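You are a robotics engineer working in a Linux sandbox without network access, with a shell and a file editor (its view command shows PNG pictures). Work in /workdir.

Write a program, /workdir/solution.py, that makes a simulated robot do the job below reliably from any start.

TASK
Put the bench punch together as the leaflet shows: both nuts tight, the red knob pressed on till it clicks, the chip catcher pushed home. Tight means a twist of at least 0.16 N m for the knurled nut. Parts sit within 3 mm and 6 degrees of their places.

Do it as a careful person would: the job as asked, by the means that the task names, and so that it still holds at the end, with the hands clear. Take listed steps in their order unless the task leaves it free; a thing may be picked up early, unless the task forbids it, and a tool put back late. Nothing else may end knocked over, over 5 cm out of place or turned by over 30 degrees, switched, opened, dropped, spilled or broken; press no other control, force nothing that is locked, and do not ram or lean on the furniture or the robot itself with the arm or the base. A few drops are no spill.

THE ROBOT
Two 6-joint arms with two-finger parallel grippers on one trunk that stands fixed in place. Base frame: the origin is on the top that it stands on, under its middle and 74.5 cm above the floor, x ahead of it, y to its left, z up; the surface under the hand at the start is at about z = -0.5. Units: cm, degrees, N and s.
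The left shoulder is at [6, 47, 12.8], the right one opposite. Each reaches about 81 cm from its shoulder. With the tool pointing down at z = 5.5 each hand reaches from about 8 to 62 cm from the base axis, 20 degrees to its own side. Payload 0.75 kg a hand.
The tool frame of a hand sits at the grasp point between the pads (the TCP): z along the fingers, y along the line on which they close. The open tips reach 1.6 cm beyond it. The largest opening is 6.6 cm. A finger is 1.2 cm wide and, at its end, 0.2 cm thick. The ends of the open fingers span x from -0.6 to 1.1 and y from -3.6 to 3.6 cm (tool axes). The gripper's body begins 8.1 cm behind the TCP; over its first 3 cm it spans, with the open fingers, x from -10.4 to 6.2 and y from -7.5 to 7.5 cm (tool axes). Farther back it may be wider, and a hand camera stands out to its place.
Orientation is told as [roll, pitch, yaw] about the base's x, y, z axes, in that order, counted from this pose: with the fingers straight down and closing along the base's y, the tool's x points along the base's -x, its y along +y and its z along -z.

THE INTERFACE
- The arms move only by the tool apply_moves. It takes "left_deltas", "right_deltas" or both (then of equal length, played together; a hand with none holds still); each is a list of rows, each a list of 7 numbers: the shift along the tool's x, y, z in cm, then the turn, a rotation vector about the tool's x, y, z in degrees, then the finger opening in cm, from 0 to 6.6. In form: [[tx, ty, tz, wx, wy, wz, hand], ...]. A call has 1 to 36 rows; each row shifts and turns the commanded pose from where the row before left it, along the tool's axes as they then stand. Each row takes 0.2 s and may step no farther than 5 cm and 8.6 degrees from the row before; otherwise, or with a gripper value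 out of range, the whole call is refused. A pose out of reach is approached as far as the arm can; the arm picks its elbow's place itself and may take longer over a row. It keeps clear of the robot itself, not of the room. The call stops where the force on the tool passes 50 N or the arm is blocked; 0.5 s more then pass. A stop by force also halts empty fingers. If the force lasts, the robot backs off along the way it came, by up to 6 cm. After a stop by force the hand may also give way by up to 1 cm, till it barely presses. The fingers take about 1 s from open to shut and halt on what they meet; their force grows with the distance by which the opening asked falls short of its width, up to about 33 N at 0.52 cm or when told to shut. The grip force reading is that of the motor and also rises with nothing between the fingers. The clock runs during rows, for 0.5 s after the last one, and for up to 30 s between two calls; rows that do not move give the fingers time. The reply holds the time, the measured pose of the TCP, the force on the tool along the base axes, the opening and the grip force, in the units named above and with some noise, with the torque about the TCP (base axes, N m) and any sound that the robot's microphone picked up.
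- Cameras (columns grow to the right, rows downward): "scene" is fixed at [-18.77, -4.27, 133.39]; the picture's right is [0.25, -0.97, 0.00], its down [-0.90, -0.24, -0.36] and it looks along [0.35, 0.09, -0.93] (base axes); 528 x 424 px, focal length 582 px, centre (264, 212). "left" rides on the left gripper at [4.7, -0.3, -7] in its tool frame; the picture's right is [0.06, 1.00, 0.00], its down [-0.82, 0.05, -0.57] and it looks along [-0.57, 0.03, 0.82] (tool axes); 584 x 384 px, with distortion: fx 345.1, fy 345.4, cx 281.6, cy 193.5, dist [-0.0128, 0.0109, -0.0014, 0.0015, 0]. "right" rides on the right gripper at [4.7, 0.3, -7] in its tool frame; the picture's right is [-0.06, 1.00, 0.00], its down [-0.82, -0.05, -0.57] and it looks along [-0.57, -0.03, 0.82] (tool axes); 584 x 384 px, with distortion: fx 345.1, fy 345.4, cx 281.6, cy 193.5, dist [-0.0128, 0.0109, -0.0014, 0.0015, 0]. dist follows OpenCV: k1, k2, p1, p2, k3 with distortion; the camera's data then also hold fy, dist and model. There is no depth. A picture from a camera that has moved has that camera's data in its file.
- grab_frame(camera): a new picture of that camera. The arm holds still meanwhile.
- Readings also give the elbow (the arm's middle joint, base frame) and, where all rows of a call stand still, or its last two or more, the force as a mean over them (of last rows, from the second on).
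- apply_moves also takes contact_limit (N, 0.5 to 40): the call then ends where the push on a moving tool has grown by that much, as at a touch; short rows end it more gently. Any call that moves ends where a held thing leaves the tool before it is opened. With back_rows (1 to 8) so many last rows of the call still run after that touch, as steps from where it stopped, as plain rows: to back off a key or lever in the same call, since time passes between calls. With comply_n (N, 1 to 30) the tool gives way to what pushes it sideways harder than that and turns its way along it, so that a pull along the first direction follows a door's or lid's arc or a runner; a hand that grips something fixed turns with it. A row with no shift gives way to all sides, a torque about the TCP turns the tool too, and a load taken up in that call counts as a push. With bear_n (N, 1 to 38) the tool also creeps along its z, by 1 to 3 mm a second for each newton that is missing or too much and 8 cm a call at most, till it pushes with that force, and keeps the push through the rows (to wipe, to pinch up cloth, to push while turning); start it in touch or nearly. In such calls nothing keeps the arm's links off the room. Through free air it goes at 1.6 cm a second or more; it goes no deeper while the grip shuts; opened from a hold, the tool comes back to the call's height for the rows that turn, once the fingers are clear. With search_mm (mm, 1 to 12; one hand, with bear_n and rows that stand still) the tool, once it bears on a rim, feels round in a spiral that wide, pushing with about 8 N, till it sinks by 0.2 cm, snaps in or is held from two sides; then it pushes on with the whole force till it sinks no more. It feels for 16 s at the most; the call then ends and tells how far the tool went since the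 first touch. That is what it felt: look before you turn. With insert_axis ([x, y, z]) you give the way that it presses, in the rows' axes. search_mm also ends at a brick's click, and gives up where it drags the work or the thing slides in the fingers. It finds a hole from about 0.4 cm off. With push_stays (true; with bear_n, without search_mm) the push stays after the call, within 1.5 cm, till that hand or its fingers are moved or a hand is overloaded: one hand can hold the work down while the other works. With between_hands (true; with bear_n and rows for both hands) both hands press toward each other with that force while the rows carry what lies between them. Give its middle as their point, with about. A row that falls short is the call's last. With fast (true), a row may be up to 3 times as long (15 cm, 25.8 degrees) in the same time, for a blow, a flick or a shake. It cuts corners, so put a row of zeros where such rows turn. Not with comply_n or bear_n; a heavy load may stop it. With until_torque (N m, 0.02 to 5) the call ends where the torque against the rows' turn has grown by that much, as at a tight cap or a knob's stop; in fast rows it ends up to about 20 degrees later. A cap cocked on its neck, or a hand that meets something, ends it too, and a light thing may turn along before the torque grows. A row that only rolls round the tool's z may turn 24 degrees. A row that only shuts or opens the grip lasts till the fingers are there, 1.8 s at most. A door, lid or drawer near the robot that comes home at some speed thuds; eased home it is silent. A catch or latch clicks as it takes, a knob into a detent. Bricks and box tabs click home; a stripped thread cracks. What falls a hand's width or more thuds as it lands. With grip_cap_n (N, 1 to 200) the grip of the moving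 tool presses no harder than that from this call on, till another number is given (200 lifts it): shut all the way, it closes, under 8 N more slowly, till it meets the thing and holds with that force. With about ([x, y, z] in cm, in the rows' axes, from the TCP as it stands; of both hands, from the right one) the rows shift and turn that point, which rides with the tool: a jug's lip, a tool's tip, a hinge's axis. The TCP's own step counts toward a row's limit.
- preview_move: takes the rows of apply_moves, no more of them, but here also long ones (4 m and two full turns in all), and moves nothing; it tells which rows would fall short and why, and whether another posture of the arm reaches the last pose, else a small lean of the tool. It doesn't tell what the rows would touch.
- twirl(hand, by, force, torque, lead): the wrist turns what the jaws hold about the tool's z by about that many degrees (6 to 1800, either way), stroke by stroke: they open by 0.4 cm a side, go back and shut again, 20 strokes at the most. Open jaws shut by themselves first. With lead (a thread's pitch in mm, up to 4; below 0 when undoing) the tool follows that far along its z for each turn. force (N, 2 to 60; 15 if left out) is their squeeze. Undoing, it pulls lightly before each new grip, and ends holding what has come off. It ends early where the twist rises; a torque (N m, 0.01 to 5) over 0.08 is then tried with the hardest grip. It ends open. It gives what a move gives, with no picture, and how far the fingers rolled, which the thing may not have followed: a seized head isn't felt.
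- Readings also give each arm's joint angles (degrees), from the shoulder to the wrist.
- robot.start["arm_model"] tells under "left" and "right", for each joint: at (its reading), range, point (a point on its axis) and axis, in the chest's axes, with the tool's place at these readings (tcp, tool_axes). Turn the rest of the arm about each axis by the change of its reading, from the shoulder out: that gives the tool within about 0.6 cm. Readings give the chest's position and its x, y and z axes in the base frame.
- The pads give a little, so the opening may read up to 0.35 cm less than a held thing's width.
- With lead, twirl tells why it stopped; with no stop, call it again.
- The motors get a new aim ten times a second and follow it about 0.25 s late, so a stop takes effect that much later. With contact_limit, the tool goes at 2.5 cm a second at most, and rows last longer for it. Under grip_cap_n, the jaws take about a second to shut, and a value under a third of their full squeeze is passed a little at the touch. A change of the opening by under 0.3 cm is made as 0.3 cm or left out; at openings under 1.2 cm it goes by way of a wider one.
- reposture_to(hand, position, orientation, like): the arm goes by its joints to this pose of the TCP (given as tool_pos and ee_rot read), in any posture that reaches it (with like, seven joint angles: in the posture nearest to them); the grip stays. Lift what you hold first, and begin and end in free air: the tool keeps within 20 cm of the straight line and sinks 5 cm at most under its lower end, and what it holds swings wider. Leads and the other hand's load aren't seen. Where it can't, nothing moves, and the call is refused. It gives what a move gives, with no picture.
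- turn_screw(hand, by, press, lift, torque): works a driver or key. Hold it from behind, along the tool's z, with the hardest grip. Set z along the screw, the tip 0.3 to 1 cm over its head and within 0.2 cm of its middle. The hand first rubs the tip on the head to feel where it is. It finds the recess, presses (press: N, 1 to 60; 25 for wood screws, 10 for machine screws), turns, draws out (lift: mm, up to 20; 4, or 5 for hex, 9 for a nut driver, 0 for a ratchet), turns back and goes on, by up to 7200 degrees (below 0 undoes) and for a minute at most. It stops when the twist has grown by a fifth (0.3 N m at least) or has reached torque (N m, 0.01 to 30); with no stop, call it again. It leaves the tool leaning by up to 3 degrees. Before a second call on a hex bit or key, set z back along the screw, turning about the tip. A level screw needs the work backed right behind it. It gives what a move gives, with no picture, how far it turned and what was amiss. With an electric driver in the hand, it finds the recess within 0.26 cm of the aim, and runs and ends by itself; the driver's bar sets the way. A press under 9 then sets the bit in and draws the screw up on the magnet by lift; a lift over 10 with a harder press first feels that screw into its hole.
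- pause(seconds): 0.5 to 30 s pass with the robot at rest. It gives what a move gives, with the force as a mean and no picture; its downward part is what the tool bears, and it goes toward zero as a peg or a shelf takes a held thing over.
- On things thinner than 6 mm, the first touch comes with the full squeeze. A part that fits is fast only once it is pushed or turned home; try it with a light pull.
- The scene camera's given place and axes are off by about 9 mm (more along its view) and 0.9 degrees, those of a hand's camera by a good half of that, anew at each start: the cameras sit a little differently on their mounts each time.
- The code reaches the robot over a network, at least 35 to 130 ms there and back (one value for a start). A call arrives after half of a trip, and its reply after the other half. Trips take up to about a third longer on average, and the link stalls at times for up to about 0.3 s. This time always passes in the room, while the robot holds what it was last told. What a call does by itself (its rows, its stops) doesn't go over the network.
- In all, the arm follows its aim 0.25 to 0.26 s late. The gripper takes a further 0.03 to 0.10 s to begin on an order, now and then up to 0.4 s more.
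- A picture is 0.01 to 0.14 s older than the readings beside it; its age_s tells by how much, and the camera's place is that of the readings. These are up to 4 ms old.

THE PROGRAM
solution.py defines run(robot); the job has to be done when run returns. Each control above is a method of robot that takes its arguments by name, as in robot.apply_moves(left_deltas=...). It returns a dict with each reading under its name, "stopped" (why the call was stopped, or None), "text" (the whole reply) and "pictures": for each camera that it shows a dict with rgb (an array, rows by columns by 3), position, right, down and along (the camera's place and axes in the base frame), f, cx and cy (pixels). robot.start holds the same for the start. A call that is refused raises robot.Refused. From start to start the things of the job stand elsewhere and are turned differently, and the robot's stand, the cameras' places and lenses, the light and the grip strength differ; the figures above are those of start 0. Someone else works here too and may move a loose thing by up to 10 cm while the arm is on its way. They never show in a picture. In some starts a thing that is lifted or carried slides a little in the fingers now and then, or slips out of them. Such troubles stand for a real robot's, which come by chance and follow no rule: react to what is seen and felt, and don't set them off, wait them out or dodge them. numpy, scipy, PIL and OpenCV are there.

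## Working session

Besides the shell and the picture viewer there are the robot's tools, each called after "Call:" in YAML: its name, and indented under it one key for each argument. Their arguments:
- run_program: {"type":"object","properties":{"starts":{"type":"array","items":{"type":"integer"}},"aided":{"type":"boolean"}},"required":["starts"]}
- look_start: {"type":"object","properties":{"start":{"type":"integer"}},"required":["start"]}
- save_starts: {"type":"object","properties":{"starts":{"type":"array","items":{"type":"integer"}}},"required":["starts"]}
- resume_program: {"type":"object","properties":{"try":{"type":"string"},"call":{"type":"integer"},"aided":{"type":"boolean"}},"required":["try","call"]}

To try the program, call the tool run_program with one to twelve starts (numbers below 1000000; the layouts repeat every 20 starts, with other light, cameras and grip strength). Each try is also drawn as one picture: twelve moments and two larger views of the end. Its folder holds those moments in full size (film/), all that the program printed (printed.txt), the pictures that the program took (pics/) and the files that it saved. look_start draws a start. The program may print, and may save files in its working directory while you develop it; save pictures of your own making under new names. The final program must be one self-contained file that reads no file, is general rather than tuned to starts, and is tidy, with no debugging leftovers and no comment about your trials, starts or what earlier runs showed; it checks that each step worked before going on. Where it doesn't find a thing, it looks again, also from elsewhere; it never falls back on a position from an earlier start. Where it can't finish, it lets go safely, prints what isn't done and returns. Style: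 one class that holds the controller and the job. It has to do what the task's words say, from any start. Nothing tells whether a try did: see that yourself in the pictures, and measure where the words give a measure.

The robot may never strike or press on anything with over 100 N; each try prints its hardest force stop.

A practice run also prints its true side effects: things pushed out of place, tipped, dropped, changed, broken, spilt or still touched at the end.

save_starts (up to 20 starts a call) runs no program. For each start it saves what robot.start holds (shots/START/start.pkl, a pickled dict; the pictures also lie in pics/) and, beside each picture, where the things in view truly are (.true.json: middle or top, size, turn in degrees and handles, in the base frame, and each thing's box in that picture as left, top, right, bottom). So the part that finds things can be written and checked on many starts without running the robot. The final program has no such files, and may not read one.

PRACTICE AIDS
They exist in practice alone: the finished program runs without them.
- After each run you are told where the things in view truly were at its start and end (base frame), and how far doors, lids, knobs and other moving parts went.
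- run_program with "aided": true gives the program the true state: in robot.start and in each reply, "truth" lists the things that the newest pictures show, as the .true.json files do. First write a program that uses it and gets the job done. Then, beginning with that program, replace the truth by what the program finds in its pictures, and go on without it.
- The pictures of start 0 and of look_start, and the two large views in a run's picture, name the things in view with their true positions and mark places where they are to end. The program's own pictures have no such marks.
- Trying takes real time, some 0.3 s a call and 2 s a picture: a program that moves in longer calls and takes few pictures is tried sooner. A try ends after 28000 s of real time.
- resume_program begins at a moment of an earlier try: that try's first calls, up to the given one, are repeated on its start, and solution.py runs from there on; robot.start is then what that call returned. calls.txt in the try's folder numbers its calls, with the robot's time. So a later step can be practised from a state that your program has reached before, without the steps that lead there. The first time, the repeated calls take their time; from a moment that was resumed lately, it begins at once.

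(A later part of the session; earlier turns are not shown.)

Call:
run_program:
  starts: [52,53,54,55,56,57,58,59]
  aided: true

```text
start 52: the program ran to its end; ended at 1888 s after 892 calls; force stops 0; side effects: none; picture: runs/039_start52/film.png
truly, at the start (base frame, cm): bench punch base middle [28.9, -7.0, 5.4], turned -137.0 degrees; chip catcher middle [27.7, 23.5, 1.1], turned -2.0 degrees; guide block middle [43.7, 23.1, 2.1], turned -96.0 degrees; press bar middle [36.9, 21.5, 2.3], turned -95.0 degrees; die bush middle [25.9, -21.9, 1.1], turned -161.0 degrees; punch spring middle [27.0, -30.2, 1.4], turned -167.0 degrees; cutter pin middle [33.5, -23.7, 2.6], turned -98.0 degrees; die bush middle [31.0, -38.1, 1.1], turned -33.0 degrees; punch spring middle [19.8, -30.1, 1.4], turned 120.0 degrees; cutter pin middle [19.6, -21.8, 2.6], turned 31.0 degrees; knurled nut middle [23.0, -36.8, 0.9], turned -104.0 degrees; knurled nut middle [18.7, -35.2, 0.9], turned -4.0 degrees; palm knob middle [26.5, 37.6, 1.1], turned 154.0 degrees; punch bar board middle [34.7, 21.7, 0.3], turned -95.0 degrees; punch parts board middle [30.4, -30.4, 1.2], turned -96.0 degrees; punch leaflet middle [58.1, -16.0, 12.7], turned -98.0 degrees
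truly, at the end (base frame, cm): bench punch base middle [28.9, -6.0, 5.4], turned -131.0 degrees; chip catcher middle [27.2, -4.5, 1.0], turned -131.0 degrees; guide block middle [28.9, -6.0, 4.9], turned 49.0 degrees; press bar middle [28.9, -6.1, 9.9], turned 49.0 degrees; knurled nut middle [22.2, -13.6, 10.9], turned -84.0 degrees; knurled nut middle [35.6, 1.7, 10.9], turned -46.0 degrees; palm knob middle [28.9, -6.1, 11.5], turned -3.0 degrees; punch parts board middle [30.4, -30.4, 1.2], turned -96.0 degrees; punch bar board middle [34.7, 21.7, 0.3], turned -95.0 degrees
The bench punch is together.

start 53: the program ran to its end; ended at 1758 s after 847 calls; force stops 0; side effects: none; picture: runs/039_start53/film.png
truly, at the start (base frame, cm): bench punch base middle [27.7, -5.5, 5.8], turned 92.0 degrees; chip catcher middle [19.3, 28.8, 1.5], turned 172.0 degrees; guide block middle [37.9, 35.2, 2.1], turned -94.0 degrees; press bar middle [30.9, 24.4, 2.6], turned -81.0 degrees; die bush middle [43.7, -22.2, 1.4], turned -175.0 degrees; punch spring middle [43.4, -30.6, 1.8], turned -49.0 degrees; cutter pin middle [29.8, -33.5, 2.9], turned 151.0 degrees; die bush middle [28.2, -38.5, 1.4], turned -81.0 degrees; cutter pin middle [37.2, -22.9, 2.9], turned -47.0 degrees; knurled nut middle [28.8, -29.2, 1.3], turned -34.0 degrees; knurled nut middle [41.8, -37.5, 1.3], turned -73.0 degrees; palm knob middle [22.1, 19.0, 1.9], turned -159.0 degrees; punch parts board middle [36.5, -30.2, 1.6], turned -83.0 degrees; punch bar board middle [28.7, 24.1, 0.7], turned -81.0 degrees; punch leaflet middle [59.7, -4.2, 13.0], turned -84.0 degrees
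truly, at the end (base frame, cm): bench punch base middle [27.7, -5.5, 5.8], turned 92.0 degrees; chip catcher middle [30.0, -5.5, 1.4], turned 93.0 degrees; guide block middle [27.7, -5.5, 5.3], turned 93.0 degrees; press bar middle [27.6, -5.5, 10.3], turned -87.0 degrees; knurled nut middle [28.1, -15.7, 11.2], turned -23.0 degrees; knurled nut middle [27.3, 4.7, 11.2], turned -82.0 degrees; palm knob middle [27.6, -5.5, 11.8], turned -172.0 degrees; punch parts board middle [36.5, -30.2, 1.6], turned -83.0 degrees; punch bar board middle [28.7, 24.1, 0.7], turned -81.0 degrees
The bench punch is together.

start 54: the program ran to its end; ended at 1576 s after 745 calls; force stops 0; side effects: none; picture: runs/039_start54/film.png
truly, at the start (base frame, cm): bench punch base middle [29.5, -5.0, 5.1], turned 8.0 degrees; chip catcher middle [17.2, 32.5, 0.8], turned -79.0 degrees; guide block middle [38.6, 16.2, 1.8], turned 80.0 degrees; press bar middle [31.3, 22.2, 1.9], turned -90.0 degrees; die bush middle [20.5, -37.3, 0.7], turned -39.0 degrees; punch spring middle [31.0, -22.2, 1.1], turned -66.0 degrees; cutter pin middle [36.0, -29.6, 2.2], turned 103.0 degrees; die bush middle [34.5, -37.6, 0.7], turned -122.0 degrees; punch spring middle [30.4, -35.2, 1.1], turned 164.0 degrees; cutter pin middle [37.0, -23.1, 2.2], turned 95.0 degrees; knurled nut middle [21.3, -23.9, 0.6], turned 132.0 degrees; knurled nut middle [16.7, -31.3, 0.6], turned -112.0 degrees; palm knob middle [24.8, 14.2, 1.2], turned 77.0 degrees; punch bar board middle [29.1, 22.3, 0.0], turned -90.0 degrees; punch parts board middle [28.7, -30.2, 0.9], turned -90.0 degrees; punch leaflet middle [53.8, -5.9, 12.4], turned -90.0 degrees
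truly, at the end (base frame, cm): bench punch base middle [29.3, -5.7, 5.1], turned 8.0 degrees; chip catcher middle [29.6, -7.9, 0.7], turned 8.0 degrees; guide block middle [29.3, -5.6, 4.6], turned 8.0 degrees; press bar middle [29.3, -5.8, 9.6], turned -172.0 degrees; die bush middle [33.2, -5.0, 2.5], turned 31.0 degrees; punch spring middle [25.3, -6.2, 6.3], turned -42.0 degrees; cutter pin middle [33.3, -5.1, 6.2], turned 127.0 degrees; die bush middle [25.3, -6.2, 2.5], turned -39.0 degrees; punch spring middle [33.3, -5.1, 6.3], turned -170.0 degrees; cutter pin middle [25.3, -6.2, 6.2], turned 134.0 degrees; knurled nut middle [19.2, -7.1, 10.6], turned 140.0 degrees; knurled nut middle [39.4, -4.2, 10.6], turned -118.0 degrees; palm knob middle [29.3, -5.8, 11.1], turned 70.0 degrees; punch parts board middle [28.7, -30.2, 0.9], turned -90.0 degrees; punch bar board middle [29.1, 22.3, 0.0], turned -90.0 degrees
The bench punch is together.

start 55: the program ran to its end; ended at 2047 s after 963 calls; force stops 0; side effects: none; picture: runs/039_start55/film.png
truly, at the start (base frame, cm): bench punch base middle [28.5, 3.1, 5.3], turned 178.0 degrees; chip catcher middle [23.9, 34.1, 1.1], turned -25.0 degrees; guide block middle [42.0, 29.5, 2.1], turned -90.0 degrees; press bar middle [34.4, 29.5, 2.2], turned -90.0 degrees; die bush middle [37.4, -14.9, 1.0], turned 87.0 degrees; punch spring middle [22.9, -20.6, 1.4], turned -83.0 degrees; cutter pin middle [37.6, -20.8, 2.5], turned -39.0 degrees; die bush middle [18.9, -20.8, 1.0], turned 23.0 degrees; punch spring middle [34.2, -29.3, 1.4], turned 6.0 degrees; cutter pin middle [39.4, -26.5, 2.5], turned 22.0 degrees; knurled nut middle [29.6, -13.9, 0.5], turned 15.0 degrees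; knurled nut middle [18.1, -27.1, 0.4], turned -30.0 degrees; palm knob middle [25.3, 15.9, 1.1], turned -14.0 degrees; punch bar board middle [32.2, 29.5, 0.3], turned -90.0 degrees; punch parts board middle [32.3, -23.0, 1.2], turned -90.0 degrees; punch leaflet middle [57.2, 1.5, 12.6], turned -90.0 degrees
truly, at the end (base frame, cm): bench punch base middle [27.8, 3.1, 5.3], turned -177.0 degrees; chip catcher middle [27.7, 5.3, 1.0], turned -177.0 degrees; guide block middle [27.8, 3.1, 4.9], turned 3.0 degrees; press bar middle [27.9, 3.0, 9.9], turned 3.0 degrees; die bush middle [31.8, 3.3, 2.8], turned 135.0 degrees; punch spring middle [31.7, 3.2, 6.5], turned -73.0 degrees; cutter pin middle [31.8, 3.3, 6.5], turned -16.0 degrees; die bush middle [23.9, 2.8, 2.8], turned 70.0 degrees; punch spring middle [23.8, 2.8, 6.5], turned 13.0 degrees; cutter pin middle [23.8, 3.0, 6.5], turned 72.0 degrees; knurled nut middle [38.0, 3.6, 10.8], turned 71.0 degrees; knurled nut middle [17.6, 2.5, 10.8], turned -117.0 degrees; palm knob middle [27.9, 3.0, 11.4], turned -87.0 degrees; punch bar board middle [32.2, 29.5, 0.3], turned -90.0 degrees; punch parts board middle [32.3, -23.0, 1.2], turned -90.0 degrees
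The bench punch is together.

start 56: the program ran to its end; ended at 1815 s after 1440 calls; force stops 0; side effects: none; picture: runs/039_start56/film.png
truly, at the start (base frame, cm): bench punch base middle [26.9, -5.8, 5.0], turned 15.0 degrees; chip catcher middle [18.2, 31.9, 0.8], turned -84.0 degrees; guide block middle [39.0, 22.4, 1.8], turned -91.0 degrees; press bar middle [31.4, 22.5, 1.9], turned -91.0 degrees; die bush middle [35.4, -23.3, 0.7], turned -49.0 degrees; punch spring middle [15.2, -29.9, 1.1], turned -43.0 degrees; cutter pin middle [23.2, -33.6, 2.2], turned 136.0 degrees; die bush middle [22.9, -22.3, 0.7], turned 95.0 degrees; punch spring middle [30.8, -23.1, 1.1], turned 146.0 degrees; cutter pin middle [33.3, -32.6, 2.2], turned 33.0 degrees; knurled nut middle [16.5, -25.4, 0.6], turned 40.0 degrees; knurled nut middle [17.8, -36.9, 0.6], turned -108.0 degrees; palm knob middle [21.2, 13.9, 1.2], turned -75.0 degrees; punch leaflet middle [54.9, -8.2, 12.3], turned -94.0 degrees; punch bar board middle [29.2, 22.6, 0.0], turned -91.0 degrees; punch parts board middle [28.5, -29.8, 0.9], turned -92.0 degrees
truly, at the end (base frame, cm): bench punch base middle [26.9, -5.8, 5.0], turned 15.0 degrees; chip catcher middle [27.5, -8.0, 0.7], turned 16.0 degrees; guide block middle [26.8, -5.8, 4.6], turned -165.0 degrees; press bar middle [26.9, -5.9, 9.6], turned -165.0 degrees; die bush middle [30.7, -4.8, 2.5], turned -34.0 degrees; punch spring middle [30.8, -4.8, 6.3], turned -43.0 degrees; cutter pin middle [30.8, -4.8, 6.2], turned 165.0 degrees; die bush middle [23.0, -7.0, 2.5], turned 138.0 degrees; punch spring middle [23.1, -6.9, 6.3], turned 165.0 degrees; cutter pin middle [23.0, -6.8, 6.2], turned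 63.0 degrees; knurled nut middle [17.0, -8.5, 10.5], turned 64.0 degrees; knurled nut middle [36.7, -3.1, 10.5], turned -88.0 degrees; palm knob middle [26.9, -5.9, 11.1], turned -73.0 degrees; punch parts board middle [28.5, -29.8, 0.9], turned -92.0 degrees; punch bar board middle [29.2, 22.6, 0.0], turned -91.0 degrees
The bench punch is together.

start 57: the program ran to its end; ended at 1693 s after 812 calls; force stops 0; side effects: none; picture: runs/039_start57/film.png
truly, at the start (base frame, cm): bench punch base middle [26.0, -9.0, 5.2], turned -8.0 degrees; chip catcher middle [24.9, 33.6, 1.0], turned -7.0 degrees; guide block middle [45.7, 25.4, 2.0], turned -94.0 degrees; press bar middle [38.1, 25.9, 2.1], turned -94.0 degrees; die bush middle [26.4, -22.1, 1.0], turned -166.0 degrees; punch spring middle [34.5, -23.8, 1.3], turned -96.0 degrees; cutter pin middle [37.7, -34.8, 2.4], turned 127.0 degrees; die bush middle [35.4, -20.3, 0.9], turned 128.0 degrees; punch spring middle [29.2, -18.5, 1.3], turned -39.0 degrees; cutter pin middle [38.7, -27.8, 2.4], turned -150.0 degrees; knurled nut middle [32.1, -34.8, 0.8], turned 147.0 degrees; knurled nut middle [16.2, -20.7, 0.5], turned 84.0 degrees; palm knob middle [31.0, 17.8, 1.4], turned 8.0 degrees; punch parts board middle [30.7, -27.0, 1.1], turned -96.0 degrees; punch bar board middle [35.9, 26.1, 0.2], turned -94.0 degrees; punch leaflet middle [58.8, -7.9, 12.5], turned -96.0 degrees
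truly, at the end (base frame, cm): bench punch base middle [26.0, -9.0, 5.2], turned -8.0 degrees; chip catcher middle [25.7, -11.3, 0.8], turned -8.0 degrees; guide block middle [26.0, -9.0, 4.8], turned 171.0 degrees; press bar middle [26.0, -9.1, 9.8], turned 172.0 degrees; die bush middle [21.9, -8.5, 2.7], turned -77.0 degrees; punch spring middle [30.0, -9.7, 6.5], turned -87.0 degrees; cutter pin middle [30.0, -9.6, 6.4], turned 163.0 degrees; die bush middle [29.9, -9.6, 2.7], turned 163.0 degrees; punch spring middle [22.1, -8.4, 6.5], turned -16.0 degrees; cutter pin middle [22.1, -8.4, 6.4], turned -114.0 degrees; knurled nut middle [36.1, -10.5, 10.7], turned 171.0 degrees; knurled nut middle [15.9, -7.6, 10.7], turned 157.0 degrees; palm knob middle [26.0, -9.1, 11.3], turned -15.0 degrees; punch parts board middle [30.7, -26.9, 1.1], turned -96.0 degrees; punch bar board middle [35.9, 26.1, 0.2], turned -94.0 degrees
The bench punch is together.

start 58: the program ran to its end; ended at 2105 s after 1056 calls; force stops 0; side effects: none; picture: runs/039_start58/film.png
truly, at the start (base frame, cm): bench punch base middle [28.0, -8.3, 5.1], turned -20.0 degrees; chip catcher middle [26.6, 34.3, 0.8], turned 6.0 degrees; guide block middle [44.3, 15.9, 1.7], turned 94.0 degrees; press bar middle [36.9, 23.6, 1.9], turned -93.0 degrees; die bush middle [40.6, -19.1, 0.1], turned 179.0 degrees; punch spring middle [23.6, -36.9, 1.1], turned -43.0 degrees; cutter pin middle [27.8, -21.8, 2.2], turned 78.0 degrees; die bush middle [35.1, -21.7, 0.7], turned 172.0 degrees; punch spring middle [27.3, -37.2, 1.1], turned -97.0 degrees; cutter pin middle [30.5, -30.2, 0.5], turned 48.0 degrees; knurled nut middle [23.2, -25.6, 0.6], turned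 -95.0 degrees; knurled nut middle [19.2, -31.5, 0.6], turned -61.0 degrees; punch bar board middle [34.7, 23.8, 0.0], turned -93.0 degrees; punch parts board middle [31.8, -29.9, 0.9], turned -95.0 degrees; punch leaflet middle [60.0, -8.4, 12.3], turned -93.0 degrees
truly, at the end (base frame, cm): bench punch base middle [28.0, -8.3, 5.1], turned -20.0 degrees; chip catcher middle [26.6, 34.3, 0.8], turned 6.0 degrees; guide block middle [28.0, -8.3, 4.6], turned 160.0 degrees; press bar middle [36.9, 23.6, 1.9], turned -93.0 degrees; punch spring middle [31.9, -9.6, 6.3], turned -93.0 degrees; cutter pin middle [24.2, -7.0, 6.2], turned 104.0 degrees; punch spring middle [24.2, -7.1, 6.3], turned -64.0 degrees; cutter pin middle [31.8, -9.6, 6.2], turned 56.0 degrees; knurled nut middle [22.9, -25.7, 0.6], turned -95.0 degrees; knurled nut middle [19.0, -31.6, 0.6], turned -61.0 degrees; palm knob middle [26.0, 25.1, 1.2], turned 68.0 degrees; punch parts board middle [31.5, -30.0, 0.9], turned -95.0 degrees; punch bar board middle [34.7, 23.8, 0.0], turned -93.0 degrees
Stopped, as no pin was found. Not fitted: pin, bar, nut, nut, knob, catcher.

start 59: the program ran to its end; ended at 1849 s after 878 calls; force stops 0; side effects: none; picture: runs/039_start59/film.png
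truly, at the start (base frame, cm): bench punch base middle [31.7, 3.6, 5.3], turned 154.0 degrees; chip catcher middle [28.0, 41.5, 1.0], turned 113.0 degrees; guide block middle [47.9, 41.0, 1.8], turned 72.0 degrees; press bar middle [38.4, 33.5, 2.2], turned -95.0 degrees; die bush middle [27.3, -22.3, 1.0], turned 151.0 degrees; punch spring middle [32.1, -11.7, 1.3], turned -54.0 degrees; cutter pin middle [38.6, -27.1, 2.5], turned -104.0 degrees; die bush middle [32.3, -23.2, 1.0], turned 172.0 degrees; punch spring middle [42.0, -11.4, 1.3], turned -129.0 degrees; cutter pin middle [41.9, -17.7, 2.5], turned 92.0 degrees; knurled nut middle [23.3, -9.7, 0.8], turned 41.0 degrees; knurled nut middle [19.8, -20.0, 0.8], turned -65.0 degrees; palm knob middle [25.3, 23.9, 1.5], turned 5.0 degrees; punch parts board middle [32.5, -18.5, 1.1], turned -96.0 degrees; punch bar board middle [36.2, 33.7, 0.2], turned -95.0 degrees; punch leaflet middle [60.6, 0.7, 12.6], turned -93.0 degrees
truly, at the end (base frame, cm): bench punch base middle [30.6, 1.6, 5.3], turned 142.0 degrees; chip catcher middle [32.0, 3.3, 0.9], turned 142.0 degrees; guide block middle [30.6, 1.6, 4.8], turned -38.0 degrees; press bar middle [30.6, 1.5, 9.9], turned -38.0 degrees; die bush middle [33.7, -1.0, 2.8], turned -153.0 degrees; punch spring middle [33.8, -0.8, 6.5], turned -132.0 degrees; cutter pin middle [27.4, 4.1, 6.5], turned -66.0 degrees; die bush middle [27.4, 4.0, 2.8], turned -138.0 degrees; punch spring middle [27.5, 4.0, 6.5], turned -101.0 degrees; cutter pin middle [33.8, -0.9, 6.5], turned 115.0 degrees; knurled nut middle [38.6, -4.7, 10.8], turned -7.0 degrees; knurled nut middle [22.6, 7.9, 10.8], turned -39.0 degrees; palm knob middle [30.6, 1.5, 11.4], turned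 11.0 degrees; punch bar board middle [36.2, 33.7, 0.2], turned -95.0 degrees; punch parts board middle [32.5, -18.5, 1.1], turned -96.0 degrees
The bench punch is together.
```

```bash
cd /workdir && grep -E "TROUBLE|confirm|trace" runs/039_start58/log.txt | cut -c1-220
```

```text
  78   170   62 TROUBLE 0 the right arm was stopped on its way
  84   180   65   trace -1:0.3 -3:0.4 -2:0.4 -3:0.4 -3:0.3
  84   180   65 confirm bush 0.33 -1.42 0.26 [0.00 0.06 -0.26 3.16 0.85 0.00] TRUE [-1.45 -1.96 4.40]t90 y-105 base [0.20 -0.35 0.16]
  86   184   66   trace -4:0.3 -9:0.7 -6:0.3 -6:0.3 -8:0.4
  86   184   66 confirm bush 0.28 -3.65 0.30 [-0.02 0.05 -0.30 1.44 1.29 -0.01] TRUE [-1.45 -1.96 4.40]t90 y-105 base [0.20 -0.34 0.16]
 153   326   81   trace 11:0.1 12:0.1 11:0.1 11:0.1 11:0.1
 153   326   81 confirm bush 0.95 11.45 0.08 [-0.02 0.07 -0.01 -0.60 0.65 -0.00] TRUE [-4.05 0.11 3.40]t0 y-163 [-0.43 -2.78 4.40]t90 y-100 base [0.20 -0.34 0.16]
 231   481   96   trace 8:0.1 8:0.1 7:0.1 8:0.1 7:0.1
 231   481   96 confirm bush 0.74 7.57 0.12 [-0.02 0.11 0.02 -0.13 -2.55 0.00] TRUE [-4.05 0.11 3.40]t0 y-163 [3.92 -0.05 3.40]t0 y140 base [0.09 -0.34 0.16]
 301   638  103   trace 74:0.1 74:0.1 74:0.1 73:0.1 72:0.1
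 301   638  103 confirm guide 0.74 73.51 0.06 [0.05 -0.02 0.00 1.64 -0.21 0.15] TRUE [0.03 -0.09 5.50]t0 y160 base [0.07 -0.38 0.16]
 341   735  108   trace 20:0.1 20:0.2 20:0.1 19:0.2 20:0.2
 341   735  108 confirm spring 0.85 20.37 0.15 [0.05 -0.13 0.06 0.10 -0.51 0.00] TRUE [-3.98 -0.07 7.20]t0 y-63 base [0.19 -0.38 0.16]
 369   795  114   trace 17:0.1 17:0.1 17:0.0 18:0.0 17:0.0
 369   795  114 confirm spring 0.78 17.28 0.05 [-0.03 -0.01 0.04 -0.12 -0.36 0.00] TRUE [3.95 -0.16 7.20]t0 y-22 [-3.98 -0.06 7.20]t0 y-63 base [0.16 -0.38 0.16]
 403   866  119   trace 15:0.0 14:0.0 14:0.1 15:0.0 14:0.0
 403   866  119 confirm pin 0.90 14.59 0.04 [-0.06 0.01 0.01 -0.07 0.45 0.00] TRUE [-4.02 0.03 7.10]t0 y103 base [0.15 -0.37 0.16]
 460  1015  129   trace -7:0.2 -6:1.5 -9:1.6 -6:1.6 -7:1.3
 460  1015  129 confirm pin 0.23 -5.63 1.56 [-0.15 0.03 1.55 5.68 -0.48 -0.03] TRUE [-4.02 0.02 7.10]t0 y103 [2.55 -6.63 0.90]t91 y157 base [0.15 -0.38 0.16]
 462  1024  131   trace -12:0.1 -13:1.3 -12:1.3 -15:1.5 -12:1.2
 462  1024  131 confirm pin 0.16 -11.63 1.31 [0.05 -0.08 1.26 7.14 4.83 0.21] TRUE [-4.02 0.02 7.10]t0 y103 [2.55 -6.63 0.90]t91 y157 base [0.13 -0.36 0.16]
 462  1024  131 TROUBLE 6 the pin does not sit right
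 468  1039  135   trace -7:0.1 -7:1.6 -7:1.7 -6:1.3 -8:1.6
 468  1039  135 confirm pin 0.19 -6.35 1.25 [-0.03 -0.14 1.19 6.37 -4.14 -0.20] TRUE [-4.02 0.02 7.10]t0 y103 [2.55 -6.63 0.90]t91 y157 base [0.12 -0.35 0.16]
 470  1044  137   trace -10:0.1 -11:1.2 -12:1.2 -11:1.2 -13:1.4
 470  1044  137 confirm pin 0.17 -10.16 0.10 [-0.09 -0.04 0.01 -3.11 1.18 -0.00] TRUE [-4.02 0.02 7.10]t0 y103 [2.55 -6.63 0.90]t91 y157 base [0.14 -0.36 0.16]
 474  1052  138   trace -12:0.4 -12:0.5 -11:0.5 -11:0.4 -12:0.4
 474  1052  138 confirm spring 0.15 -11.24 0.50 [-0.19 0.28 0.43 4.31 1.61 0.08] TRUE [2.45 -6.67 0.80]t90 y-24 [-4.08 -0.10 7.20]t0 y-64 base [0.14 -0.37 0.16]
 476  1061  140   trace -18:0.2 -15:0.6 -18:0.5 -18:0.5 -18:0.5
 476  1061  140 confirm spring 0.17 -15.11 0.60 [0.37 -0.30 0.55 -11.15 -4.72 0.07] TRUE [2.45 -6.67 0.80]t90 y-24 [-4.08 -0.10 7.20]t0 y-64 base [0.21 -0.39 0.16]
 530  1190  151   trace 9:0.1 3:0.2 8:0.1 9:0.1 9:0.1
 530  1190  151 confirm spring 0.60 8.89 0.14 [0.12 0.11 0.01 0.25 -1.63 0.00] TRUE [4.11 0.01 7.20]t0 y-93 [-3.98 -0.07 7.20]t0 y-64 base [0.17 -0.40 0.16]
 635  1354  170 TROUBLE 6 no pin was found
 641  1376  174   trace 8:0.2 7:0.2 7:0.2 8:0.3 9:0.2
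 641  1376  174 confirm spring 0.57 7.53 0.17 [0.13 0.16 0.06 1.62 -1.33 0.00] TRUE [4.11 0.00 7.20]t0 y-93 [-3.98 -0.07 7.20]t0 y-64 base [0.10 -0.36 0.16]
 747  1566  196 TROUBLE 6 no pin was found
 754  1585  200   trace 10:0.1 9:0.2 9:0.2 9:0.2 9:0.2
 754  1585  200 confirm spring 0.61 9.50 0.15 [0.11 0.13 -0.02 0.85 -0.68 -0.00] TRUE [4.11 0.01 7.20]t0 y-93 [-3.98 -0.07 7.20]t0 y-64 base [0.14 -0.40 0.16]
 846  1736  220 TROUBLE 6 no pin was found
 852  1758  223   trace 9:0.1 8:0.2 8:0.2 8:0.1 9:0.2
 852  1758  223 confirm spring 0.60 9.02 0.14 [0.11 0.15 0.06 1.68 -1.73 -0.00] TRUE [4.11 0.01 7.20]t0 y-93 [-3.98 -0.07 7.20]t0 y-64 base [0.09 -0.37 0.16]
 953  1917  242 TROUBLE 6 no pin was found
 959  1937  245   trace 9:0.2 9:0.2 7:0.2 8:0.2 8:0.2
 959  1937  245 confirm spring 0.60 8.87 0.16 [0.13 0.14 0.07 1.58 -1.85 0.00] TRUE [4.11 0.01 7.20]t0 y-93 [-3.98 -0.07 7.20]t0 y-64 base [0.10 -0.39 0.16]
1055  2092  263 TROUBLE 6 no pin was found
```

```bash
cd /workdir && cat src/i_job.py
```

```text
    # ------------------------------------------------------------------------ fitting parts

    def gauge(self, hand, seat):
        """Look at the held part and the base together; returns the part's place as this arm finds it here."""
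        view = self.look(hand)
        self.check_grip(hand, view)
        view.load = self.load_of(hand)
        return self.track_base([view]) @ seat

    def gaps(self, hand, place):
        """Where the spots that have to fit are, seen from where they belong."""
        spots = mating_spots(hand.held.kind)
        return apply(inv(place) @ self.tool(hand) @ hand.grip, spots) - spots

    def height(self, hand, place):
        return self.gaps(hand, place)[:, 2].max()

    def lower(self, hand, place, height, pace=0.08):
        """Take the held part straight down to a height over its place, or until something stops it."""
        drop = self.gaps(hand, place)[:, 2].mean() - height
        self.glide(hand, shift(-drop * place[:3, 2]) @ self.tool(hand), pace, touching=True)
        log("  down", height, self.gaps(hand, place))  #dbg

    def feel_round(self, hand):
        """Have the robot feel round for the hole, and take up the aim at which this leaves the arm."""
        if self.send(hand, [hand.aim] * 3, True, bear_n=4, search_mm=4, insert_axis=(-self.tool(hand)[2, :3]).tolist()):
            hand.aim = self.aim_beyond(hand, self.joints(hand), -4 * EZ)

    def mate(self, hand, seat, entry):
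        """Offer the held part up to its hole or post, a little differently each time, until it sinks in."""
        kind, misses = hand.held.kind, []
        depth, hover = {"spring": (0.2, 1.8), "nut": (0.2, 1.8), "pin": (0.45, 3.6)}.get(kind, (0.4, 1.8))

        def sunk():
            return np.clip(np.median(misses or entry), entry, entry + 0.25) - self.height(hand, place)

        self.carry(hand, self.base.pose @ seat @ shift(0, 0, entry + hover))
        place = self.gauge(hand, seat)
        if kind == "pin":
            self.sneak(hand, place @ shift(0, 0, entry + 2.4) @ inv(hand.grip), 0.6 * EZ)
            self.lower(hand, place, entry + 1.2)
        for attempt in range(12):
            aside = turn(EZ, 137 * attempt)[:3, 0] * 0.04 * np.sqrt(attempt)
            self.sneak(hand, place @ shift(aside + (entry + 0.4) * EZ) @ inv(hand.grip), (0.6 if kind == "pin" else 1.0) * EZ)
            log("  hover", attempt, self.gaps(hand, place) - entry * EZ)  #dbg
            self.lower(hand, place, entry - 0.8)
            if 0 < sunk() < depth + 0.1:
                self.lower(hand, place, entry - 1.2, 0.2)
            if attempt % 2 and kind in ROUND and -0.4 < sunk() < 0.7 * depth:
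                misses.append(self.height(hand, place))
                self.feel_round(hand)
            place = self.gauge(hand, seat)
            log("  seen", self.gaps(hand, place) - entry * EZ, dbg.truth(self, kind))  #dbg
            if sunk() > depth and (kind != "spring" or norm(self.gaps(hand, place)[0, :2]) < 0.35):
                return place
            misses.append(self.height(hand, place))
            self.glide(hand, shift(0, 0, 0.9) @ self.tool(hand), 0.3)
        raise RuntimeError("the %s would not go in" % kind)

    def slide_down(self, hand, seat, place):
        """Take a part that has entered down to its place, wiggling it over the posts' shoulders and wherever it binds.

        If one end has caught, the part is set level again.
        """
        kind, shoulder, setbacks, bound = hand.held.kind, SHOULDER_Z - seat[2, 3], 0, False
        while (height := self.height(hand, place)) > SEATED + 0.03 * setbacks:
            if setbacks > 8 or height + seat[2, 3] > POST_Z:
                raise RuntimeError("the %s sticks" % kind)
            above, askew = kind in FLAT and height > shoulder - 0.3, np.ptp(self.gaps(hand, place)[:, 2]) > 0.6
            goal = min(height, shoulder) if askew and above else height - 0.3 if askew else max(height - 1.3, -0.35)
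            wiggle = 0.8 * (above or askew or bound)
            self.glide(hand, place @ shift(0, 0, goal) @ inv(hand.grip), 0.04 if wiggle else 0.2, wiggle=wiggle, touching=True)
            log("  slide", goal, self.gaps(hand, place))  #dbg
            if wiggle or self.height(hand, place) > max(SEATED, height - 0.5):
                place = self.gauge(hand, seat)
                log("  bound?", self.gaps(hand, place), dbg.truth(self, hand.held.kind))  #dbg
            bound = self.height(hand, place) > height - 0.4
            setbacks += bound

    def tighten(self, hand, twist):
        """Turn on by small steps; True once the nut stands the given twist."""
        self.bear(hand, -8 * EZ)
        for _ in range(9):
            self.roll(hand, hand.aim[5] + 0.8, 1)
            log("  twist", -self.tool(hand)[:3, 2] @ self.reply[hand.name + "_moment"], hand.aim[5], hand.read[5])  #dbg
            if -self.tool(hand)[:3, 2] @ self.reply[hand.name + "_moment"] > twist + WRIST_FRICTION:
                return True
        return False

    def screw_down(self, hand, place):
        """Turn the nut down stroke by stroke until it stands well over the twist asked for, as far as the pads allow."""
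        twist = 2.2 * TIGHT
        for _ in range(15):
            pose = self.tool(hand) @ hand.grip
            self.bear(hand, -5 * EZ)
            stuck = not self.roll(hand, 160, 9, until_torque=0.12)
            tight = stuck and self.tighten(hand, twist)
            self.bear(hand, 0 * EZ)
            hand.grip = inv(self.tool(hand)) @ pose
            self.check_grip(hand, self.look(hand))
            log("  stroke", self.gaps(hand, place), dbg.truth(self, "nut"))  #dbg
            if tight and self.height(hand, place) < 0.45:
                return
            twist = max(twist - 0.3 * TIGHT * stuck, 1.3 * TIGHT)
            self.wind_back(hand, hand.held)
        raise RuntimeError("the nut did not come tight")

    def wind_back(self, hand, nut):
        """Open, turn the wrist back, and take the nut anew with the wrist's axis along the post."""
        self.release(hand, 1.6)
        self.roll(hand, -168, 23)
        for tolerance in (0.15, 0.2, 0.25):
            upright = swing(self.tool(hand)[:3, 2], -EZ) @ self.tool(hand)
            error = apply(upright, PADS * [0.1, 1, 1]) - apply(nut.pose, 0.9 * EZ)
            log("  back", error, self.tool(hand)[:3, 2] @ self.reply[hand.name + "_moment"])  #dbg
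            if norm(error * [1, 1, 0.5]) < tolerance:
                break
            self.sneak(hand, shift(-error) @ upright, 0.6 * EZ)
        self.clasp(hand, nut)

    def draw_near(self):
        """Shift and turn the base a little, by its fence, if no arm reaches over a post with its fingers straight down."""
        def spare(pose):
            wrists = apply(pose, mating_spots("bar") + (POST_Z + 3.8 + self.hands[0].chain.hand) * EZ)
            return np.max([hand.chain.upper + hand.chain.fore - norm(wrists - hand.chain.shoulder, axis=1)
                           for hand in self.hands], axis=0).min()

        def cost(pose):
            moved = inv(self.home) @ pose
            return (norm(moved[:2, 3]) / 4) ** 3 + abs(heading(moved[:, 0]) / 26) ** 3 + max(0, 3.2 - spare(pose)) ** 2 / 8

        base, feet = self.base, self.base.shape.points[::6]
        for _ in range(4):
            if spare(base.pose) > 1.8:
                return
            goals = sorted((base.pose @ shift(x, y, 0) @ turn(EZ, yaw)
                            for x, y, yaw in lattice(span(3, 0.5), span(3, 0.5), span(20, 2))), key=cost)
            goal = min(goals[:150], key=lambda pose: cost(pose) - min(self.room_at(apply(pose, feet), [base]).min(), 0.7))
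            if any(self.set_aside(part) for part in self.lying(*ROUND)
                   if distance_to(base.shape, apply(inv(goal) @ part.pose, part.shape.points)).min() < 1.2):
                continue
            grips = [(grip, base.pose @ inv(grip.pose)) for grip in self.grips_for(base)]
            hand = self.grasp(base, *self.handiest(base, grips, (goal - base.pose)[:3, 3]))
            log("draw", spare(goal), to_twist(inv(self.home) @ goal), hand.name)  #dbg
            for _ in range(2):
                rest = (goal - self.tool(hand) @ hand.grip)[:3, 3] * [1, 1, 0]
                self.glide(hand, goal @ inv(hand.grip), 0.12, touching=True, force=2 * rest / max(norm(rest), 1))
            self.bear(hand, 0 * EZ)
            self.let_go(hand)
            self.track_base(self.survey(hand, [base.pose[:2, 3]]), 4)
            log("drawn", spare(base.pose), to_twist(inv(self.home) @ base.pose))  #dbg

    def touch(self, thing, hand, points):
        """Set the shut fingertips down on one of some points of a thing, as near its middle as is handy."""
        options = [(Record(hand=hand, width=0, fitting=(point[0] / 5.5) ** 2),
                    shift(spot + 0.6 * EZ) @ self.stance(hand, spot, *angles) @ shift(-TIPS))
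                   for point, spot in zip(points, apply(thing.pose, points))
                   for angles in itertools.product(range(0, 36, 7), span(24, 12), span(150, 30))]
        _, tool = self.handiest(None, options, 0.5 * EZ)
        hand.tried.append(self.reach(hand, tool))
        self.set_opening(hand, 0)
        self.travel(hand, self.reach(hand, tool @ shift(0, 0, -3)))
        self.sneak(hand, tool, -tool[:3, 2])
        self.glide(hand, shift(0, 0, -1) @ tool, 0.15, touching=True)
        return hand

    def lift_off(self, hand):
        self.bear(hand, 0 * EZ)
        self.glide(hand, shift(0, 0, 0.6) @ self.tool(hand) @ shift(0, 0, -3), 0.3)

    def press_knob(self, knob):
        """Press on the knob, harder and harder, until it clicks."""
        hand = self.nearer_hand(middle_of(knob))
        self.park(self.other(hand))
        self.touch(knob, hand, [knob.shape.high[2] * EZ])
        for force in (10, 18, 24, 28, 32, 36, 40):
            if self.clicked() or not self.bear(hand, -force * EZ):
                break
        self.lift_off(hand)
        if not self.clicked():
            raise RuntimeError("the knob did not click")

    def clicked(self):
        return "snap" in self.heard or "click" in self.heard

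    def drive(self, hand, pose, way, most):
        """Take the held part one way to a pose in short steps; where it sticks, push ever harder, up to most N.

        The other hand bears on the base and pushes against it. Near the pose the push grows only once more, and it
        ends where the base gives way.
        """
        tool, helper = pose @ inv(hand.grip), self.other(hand)
        force, braced, short = 0, self.tool(helper), (tool - self.tool(hand))[:3, 3] @ way
        while short > 0.3 and force <= most and norm(apply(self.tool(helper) - braced, TIPS)) < 1:
            joints = self.reach(hand, shift(-max(short - 0.9, 0) * way) @ tool)
            self.lean(hand, self.aim_beyond(hand, joints, force * way),
                      brace=self.aim_beyond(helper, self.joints(helper), -HOLD_DOWN * EZ - min(2 + force, 20) * way))
            before, short = short, (tool - self.tool(hand))[:3, 3] @ way
            log("  drive", force, short, (self.tool(hand) - tool)[:3, 3] + short * way, np.array(self.reply[hand.name + "_wrist_force"]), apply(self.tool(helper) - braced, TIPS) @ self.base.pose[:3, :3], np.array(self.reply[helper.name + "_wrist_force"]))  #dbg
            if short < 1.2:
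                most = min(most, force + 3)
            force += 3 * (short > before - 0.3)
        if force:
            self.lean(hand, self.aim_beyond(hand, self.joints(hand), 0 * way),
                      brace=self.aim_beyond(helper, self.joints(helper), -0.7 * HOLD_DOWN * EZ))

    def slide_in(self, hand, step, entered):
        """Push the catcher into its tight slot as far as this grip allows, while the other hand holds the base down.

        It comes with its far end dipped, so that this end keeps to the slot's floor.
        """
        dipped = shift(step.entry) @ about(hand.held.shape.high[1] * EY, turn(EX, -5))
        if not entered:
            self.carry(hand, self.base.pose @ step.seat @ shift(0, -0.8, 1.5) @ dipped)
        place, grip = self.gauge(hand, step.seat), Record(hand=hand, width=hand.girth)
        way = place[:3, 1]
        short = next((share for share in (0, 0.5)
                      if self.hold_cost(None, grip, place @ shift(share * step.short) @ inv(hand.grip), -way) < 2.5), 1)
        goal = place @ shift(short * step.short if short else 0.7 * EY)
        hand.bound_for = [self.reach(hand, goal @ inv(hand.grip))]
        helper = self.touch(self.base, self.other(hand), [(x, 3.85, DECK_Z) for x in span(10.5, 3.5)])
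        log("  helper", short, apply(inv(self.base.pose) @ self.tool(helper), TIPS))  #dbg
        for attempt in range(4 if self.bear(helper, -0.5 * HOLD_DOWN * EZ) else 0):
            if attempt or not entered:
                self.sneak(hand, place @ shift(0, -0.5, 0.7) @ dipped @ inv(hand.grip), 0.7 * EZ)
                for ahead, up in ((0.9, 0.6), (1.1, 0.5), (1.2, -0.4 - 0.1 * attempt)):
                    self.glide(hand, place @ shift(0, ahead, up) @ dipped @ inv(hand.grip), 0.15, touching=True)
                self.drive(hand, place @ shift(0, 2.4, -0.6) @ dipped, way, 3)
            if self.gaps(hand, place)[0, 1] > step.entry[1] + 0.8:
                self.drive(hand, goal, way, 27)
            log("  slid", to_twist(inv(place) @ self.tool(hand) @ hand.grip), self.look(hand) and dbg.truth(self, "catcher"))  #dbg
            if self.gaps(hand, place)[0, 1] > step.entry[1] + 2.6:
                return self.lift_off(helper)
            self.drive(hand, place @ shift(step.entry - 0.8 * EY), -way, 21)
            if self.has_entered("catcher", self.tool(hand) @ hand.grip, step):
                break
            self.glide(hand, shift(0, 0, 2) @ self.tool(hand), 0.3, touching=True)
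            place = self.gauge(hand, step.seat)
        self.lift_off(helper)
        raise RuntimeError("the catcher would not go in")

    # ------------------------------------------------------------------------ the job

    def has_entered(self, kind, pose, step):
        """Whether a part at a pose is caught on the posts or in the slot that lead to a step's place."""
        local, way = inv(self.base.pose @ step.seat) @ pose, unit(step.entry)
        depth = norm(step.entry) - (apply(local, mating_spots(kind)) @ way).max()
        return (kind == step.kind and local[2, 2] > 0.97 and depth > CAUGHT_AT.get(kind, np.inf)
                and norm(np.cross(local[:3, 3], way)) < (0.7 if kind in ROUND else 2.0))

    def confirm(self, part, step):
        """Look whether a part that was let go sits at its place; if not, note where it is on the way there."""
        hand, views = self.nearer_hand(middle_of(part)), []
        for _ in range(3):
            views += self.close_view(hand, part, views)
            if len(views) > 1:
                place = self.track_base(views, 3) @ step.seat
                found = self.trace(part, place, step.entry, views)
                off = norm(apply(found.pose - place, part.shape.middle))
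                log("confirm", part.kind, found.share, found.merit, off, to_twist(inv(place) @ found.pose), dbg.truth(self, part.kind))  #dbg
                if found.share > 0.45 and off < 0.3 and angle_between(found.pose[:3, 2], place[:3, 2]) < 6:
                    part.pose = self.base.pose @ step.seat
                    return True
        if len(views) > 1 and found.merit > 4:
            part.pose, part.step = found.pose, None
        else:
            self.lose(part, middle_of(part))
        return False

    def trace(self, part, place, entry, views):
        """The best fit of a part at its place or anywhere along the way there."""
        offsets = np.outer(np.linspace(-0.2, 1.1, 60), entry)[:, None] + lattice(span(0.3, 0.15), span(0.3, 0.15))
        poses = [place @ turn(EX, roll) @ turn(EY, pitch) for roll in span(6, 6) for pitch in span(4, 4)]
        guesses = [pose for _, pose in self.match(part.shape, views, poses, offsets.reshape(-1, 3) @ place[:3, :3].T, 3)[:4]]
        seated, *others = [self.fit(part, views, pose, [0.2] * 3 + [5, 5, 2 if part.kind in FLAT else 0.01])
                           for pose in [place] + guesses]
        log("  trace", *["%.0f:%.1f" % (fit.merit, norm(apply(fit.pose - place, part.shape.middle))) for fit in [seated] + others])  #dbg
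        return max([seated] + others, key=lambda fit: 1.25 * fit.merit + 2 if fit is seated else fit.merit)

    def insert(self, step, entered):
        """Bring a part to a step's place and let it go there; one that has already entered is taken as it sits."""
        goal = self.base.pose @ shift(step.short) @ step.seat
        if entered:
            self.park(*self.hands)
            options = [(grip, tool) for grip in self.grips_for(entered)
                       for tool in entered.pose @ SYMMETRIES[step.kind] @ inv(grip.pose)]
            hand = self.grasp(entered, *self.handiest(entered, options, (self.base.pose @ step.seat - entered.pose)[:3, 3]))
            turned = min(goal @ SYMMETRIES[step.kind], key=lambda pose: norm(pose - self.tool(hand) @ hand.grip))
        else:
            hand, self.heard = self.fetch(step), ""
            turned = self.best_turned(hand, [goal], self.way_out(step))
        part, hand.grip = hand.held, hand.grip @ inv(turned) @ goal
        if step.kind == "catcher":
            self.slide_in(hand, step, entered)
        else:
            place = self.gauge(hand, step.seat) if entered else self.mate(hand, step.seat, norm(step.entry))
            if step.kind == "nut":
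                self.screw_down(hand, place)
            else:
                self.slide_down(hand, step.seat, place)
        self.let_go(hand)
        return part

    def caught_part(self, step):
        return next((part for part in self.lying(step.kind) if self.has_entered(part.kind, part.pose, step)), None)

    def do_step(self, step):
        part = self.caught_part(step)
        if step.kind in ("bush", "guide") and not part:
            self.draw_near()
        if not part or step.kind != "knob":
            part = self.insert(step, part)
        if step.kind == "knob":
            self.press_knob(part)
        if not self.confirm(part, step):
            raise RuntimeError("the %s does not sit right" % step.kind)
        self.tick_off(step, part)

    def tick_off(self, step, part):
        part.step = step.number
        for hand in self.hands:
            hand.tried = []
        log("DONE", step.number, step.kind)  #dbg

    def free_hands(self, step):
        """Get both hands empty and clear: a part that has entered stays, any other is laid on the table."""
        for hand in self.hands:
            part = hand.held
            if part and hand.width < hand.girth / 3:
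                hand.held = None
                self.lose(part, self.tool(hand)[:3, 3])
            elif part and (part is self.base or self.has_entered(part.kind, self.tool(hand) @ hand.grip, step)):
                self.let_go(hand)
            if self.clearances(hand, [self.joints(hand)], hand.width, self.load_of(hand)).min() < 1:
                self.glide(hand, shift(LIFT) @ self.tool(hand), 0.4)
            if hand.held:
                hand.girth = hand.girth if self.has_hold(hand) else hand.width + 0.1
                self.put_down(hand, self.best_turned(hand, self.free_places(part), LIFT))

    def take_stock(self, step):
        """After a mishap, make sure of the base, of a part that may have slid or fallen into place, and of bare springs."""
        self.track_base(self.survey(self.nearer_hand(self.base.pose[:3, 3]), [self.base.pose[:2, 3]]), 12)
        place, part = self.base.pose @ step.seat, self.caught_part(step)
        if not part and norm((self.last_seen.get(step.kind, 0 * EZ) - place[:3, 3])[:2]) < 3 + norm(step.entry[:2]):
            part = make_thing(step.kind, merit=2 * SURE) if step.kind in ROUND else self.all_of(step.kind)[0]
            self.forget(part)
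            self.things.append(part)
            part.pose = place @ shift(step.entry)
        if part and self.confirm(part, step) and step.kind not in ("nut", "knob"):
            self.tick_off(step, part)
        for spring in self.fitted():
            if spring.kind == "spring" and spring.step + len(PAIR) in [due.number for due in self.open_steps()]:
                self.confirm(spring, STEPS[spring.step])

    def open_steps(self):
        return [step for step in STEPS if all(thing.step != step.number for thing in self.things)]

    def work(self):
        """Take the leaflet's steps in order; a step that goes wrong is begun anew, a few times."""
        failures, mishap = [0] * len(STEPS), None
        while self.open_steps() and max(failures) < TRIES:
            step = mishap or self.open_steps()[0]
            try:
                if mishap:
                    self.free_hands(step)
                    self.take_stock(step)
                else:
                    self.do_step(step)
                mishap = None
            except self.troubles as trouble:
                log("TROUBLE", step.number, trouble if type(trouble) is RuntimeError else dbg.trace())  #dbg
                mishap, self.cause = step, trouble
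                failures[step.number] += 1

    def wind_up(self):
        """Leave both hands empty and clear of the work."""
        for _ in range(TRIES):
            try:
                if self.open_steps():
                    self.free_hands(self.open_steps()[0])
                self.park(*self.hands)
                return
            except self.troubles as trouble:
                log("WIND UP", dbg.trace())  #dbg
                self.cause = self.cause or trouble

    def assemble(self):
        try:
            self.learn_bench()
            self.home = self.base.pose
            self.work()
        except self.troubles as trouble:
            log("GAVE UP", dbg.trace())  #dbg
            self.cause = trouble
        self.wind_up()
        if self.open_steps():
            print("Stopped, as %s. Not fitted: %s." % (self.cause, ", ".join(step.kind for step in self.open_steps())))
        else:
            print("The bench punch is together.")


def run(robot):
    PunchAssembler(robot).assemble()
```

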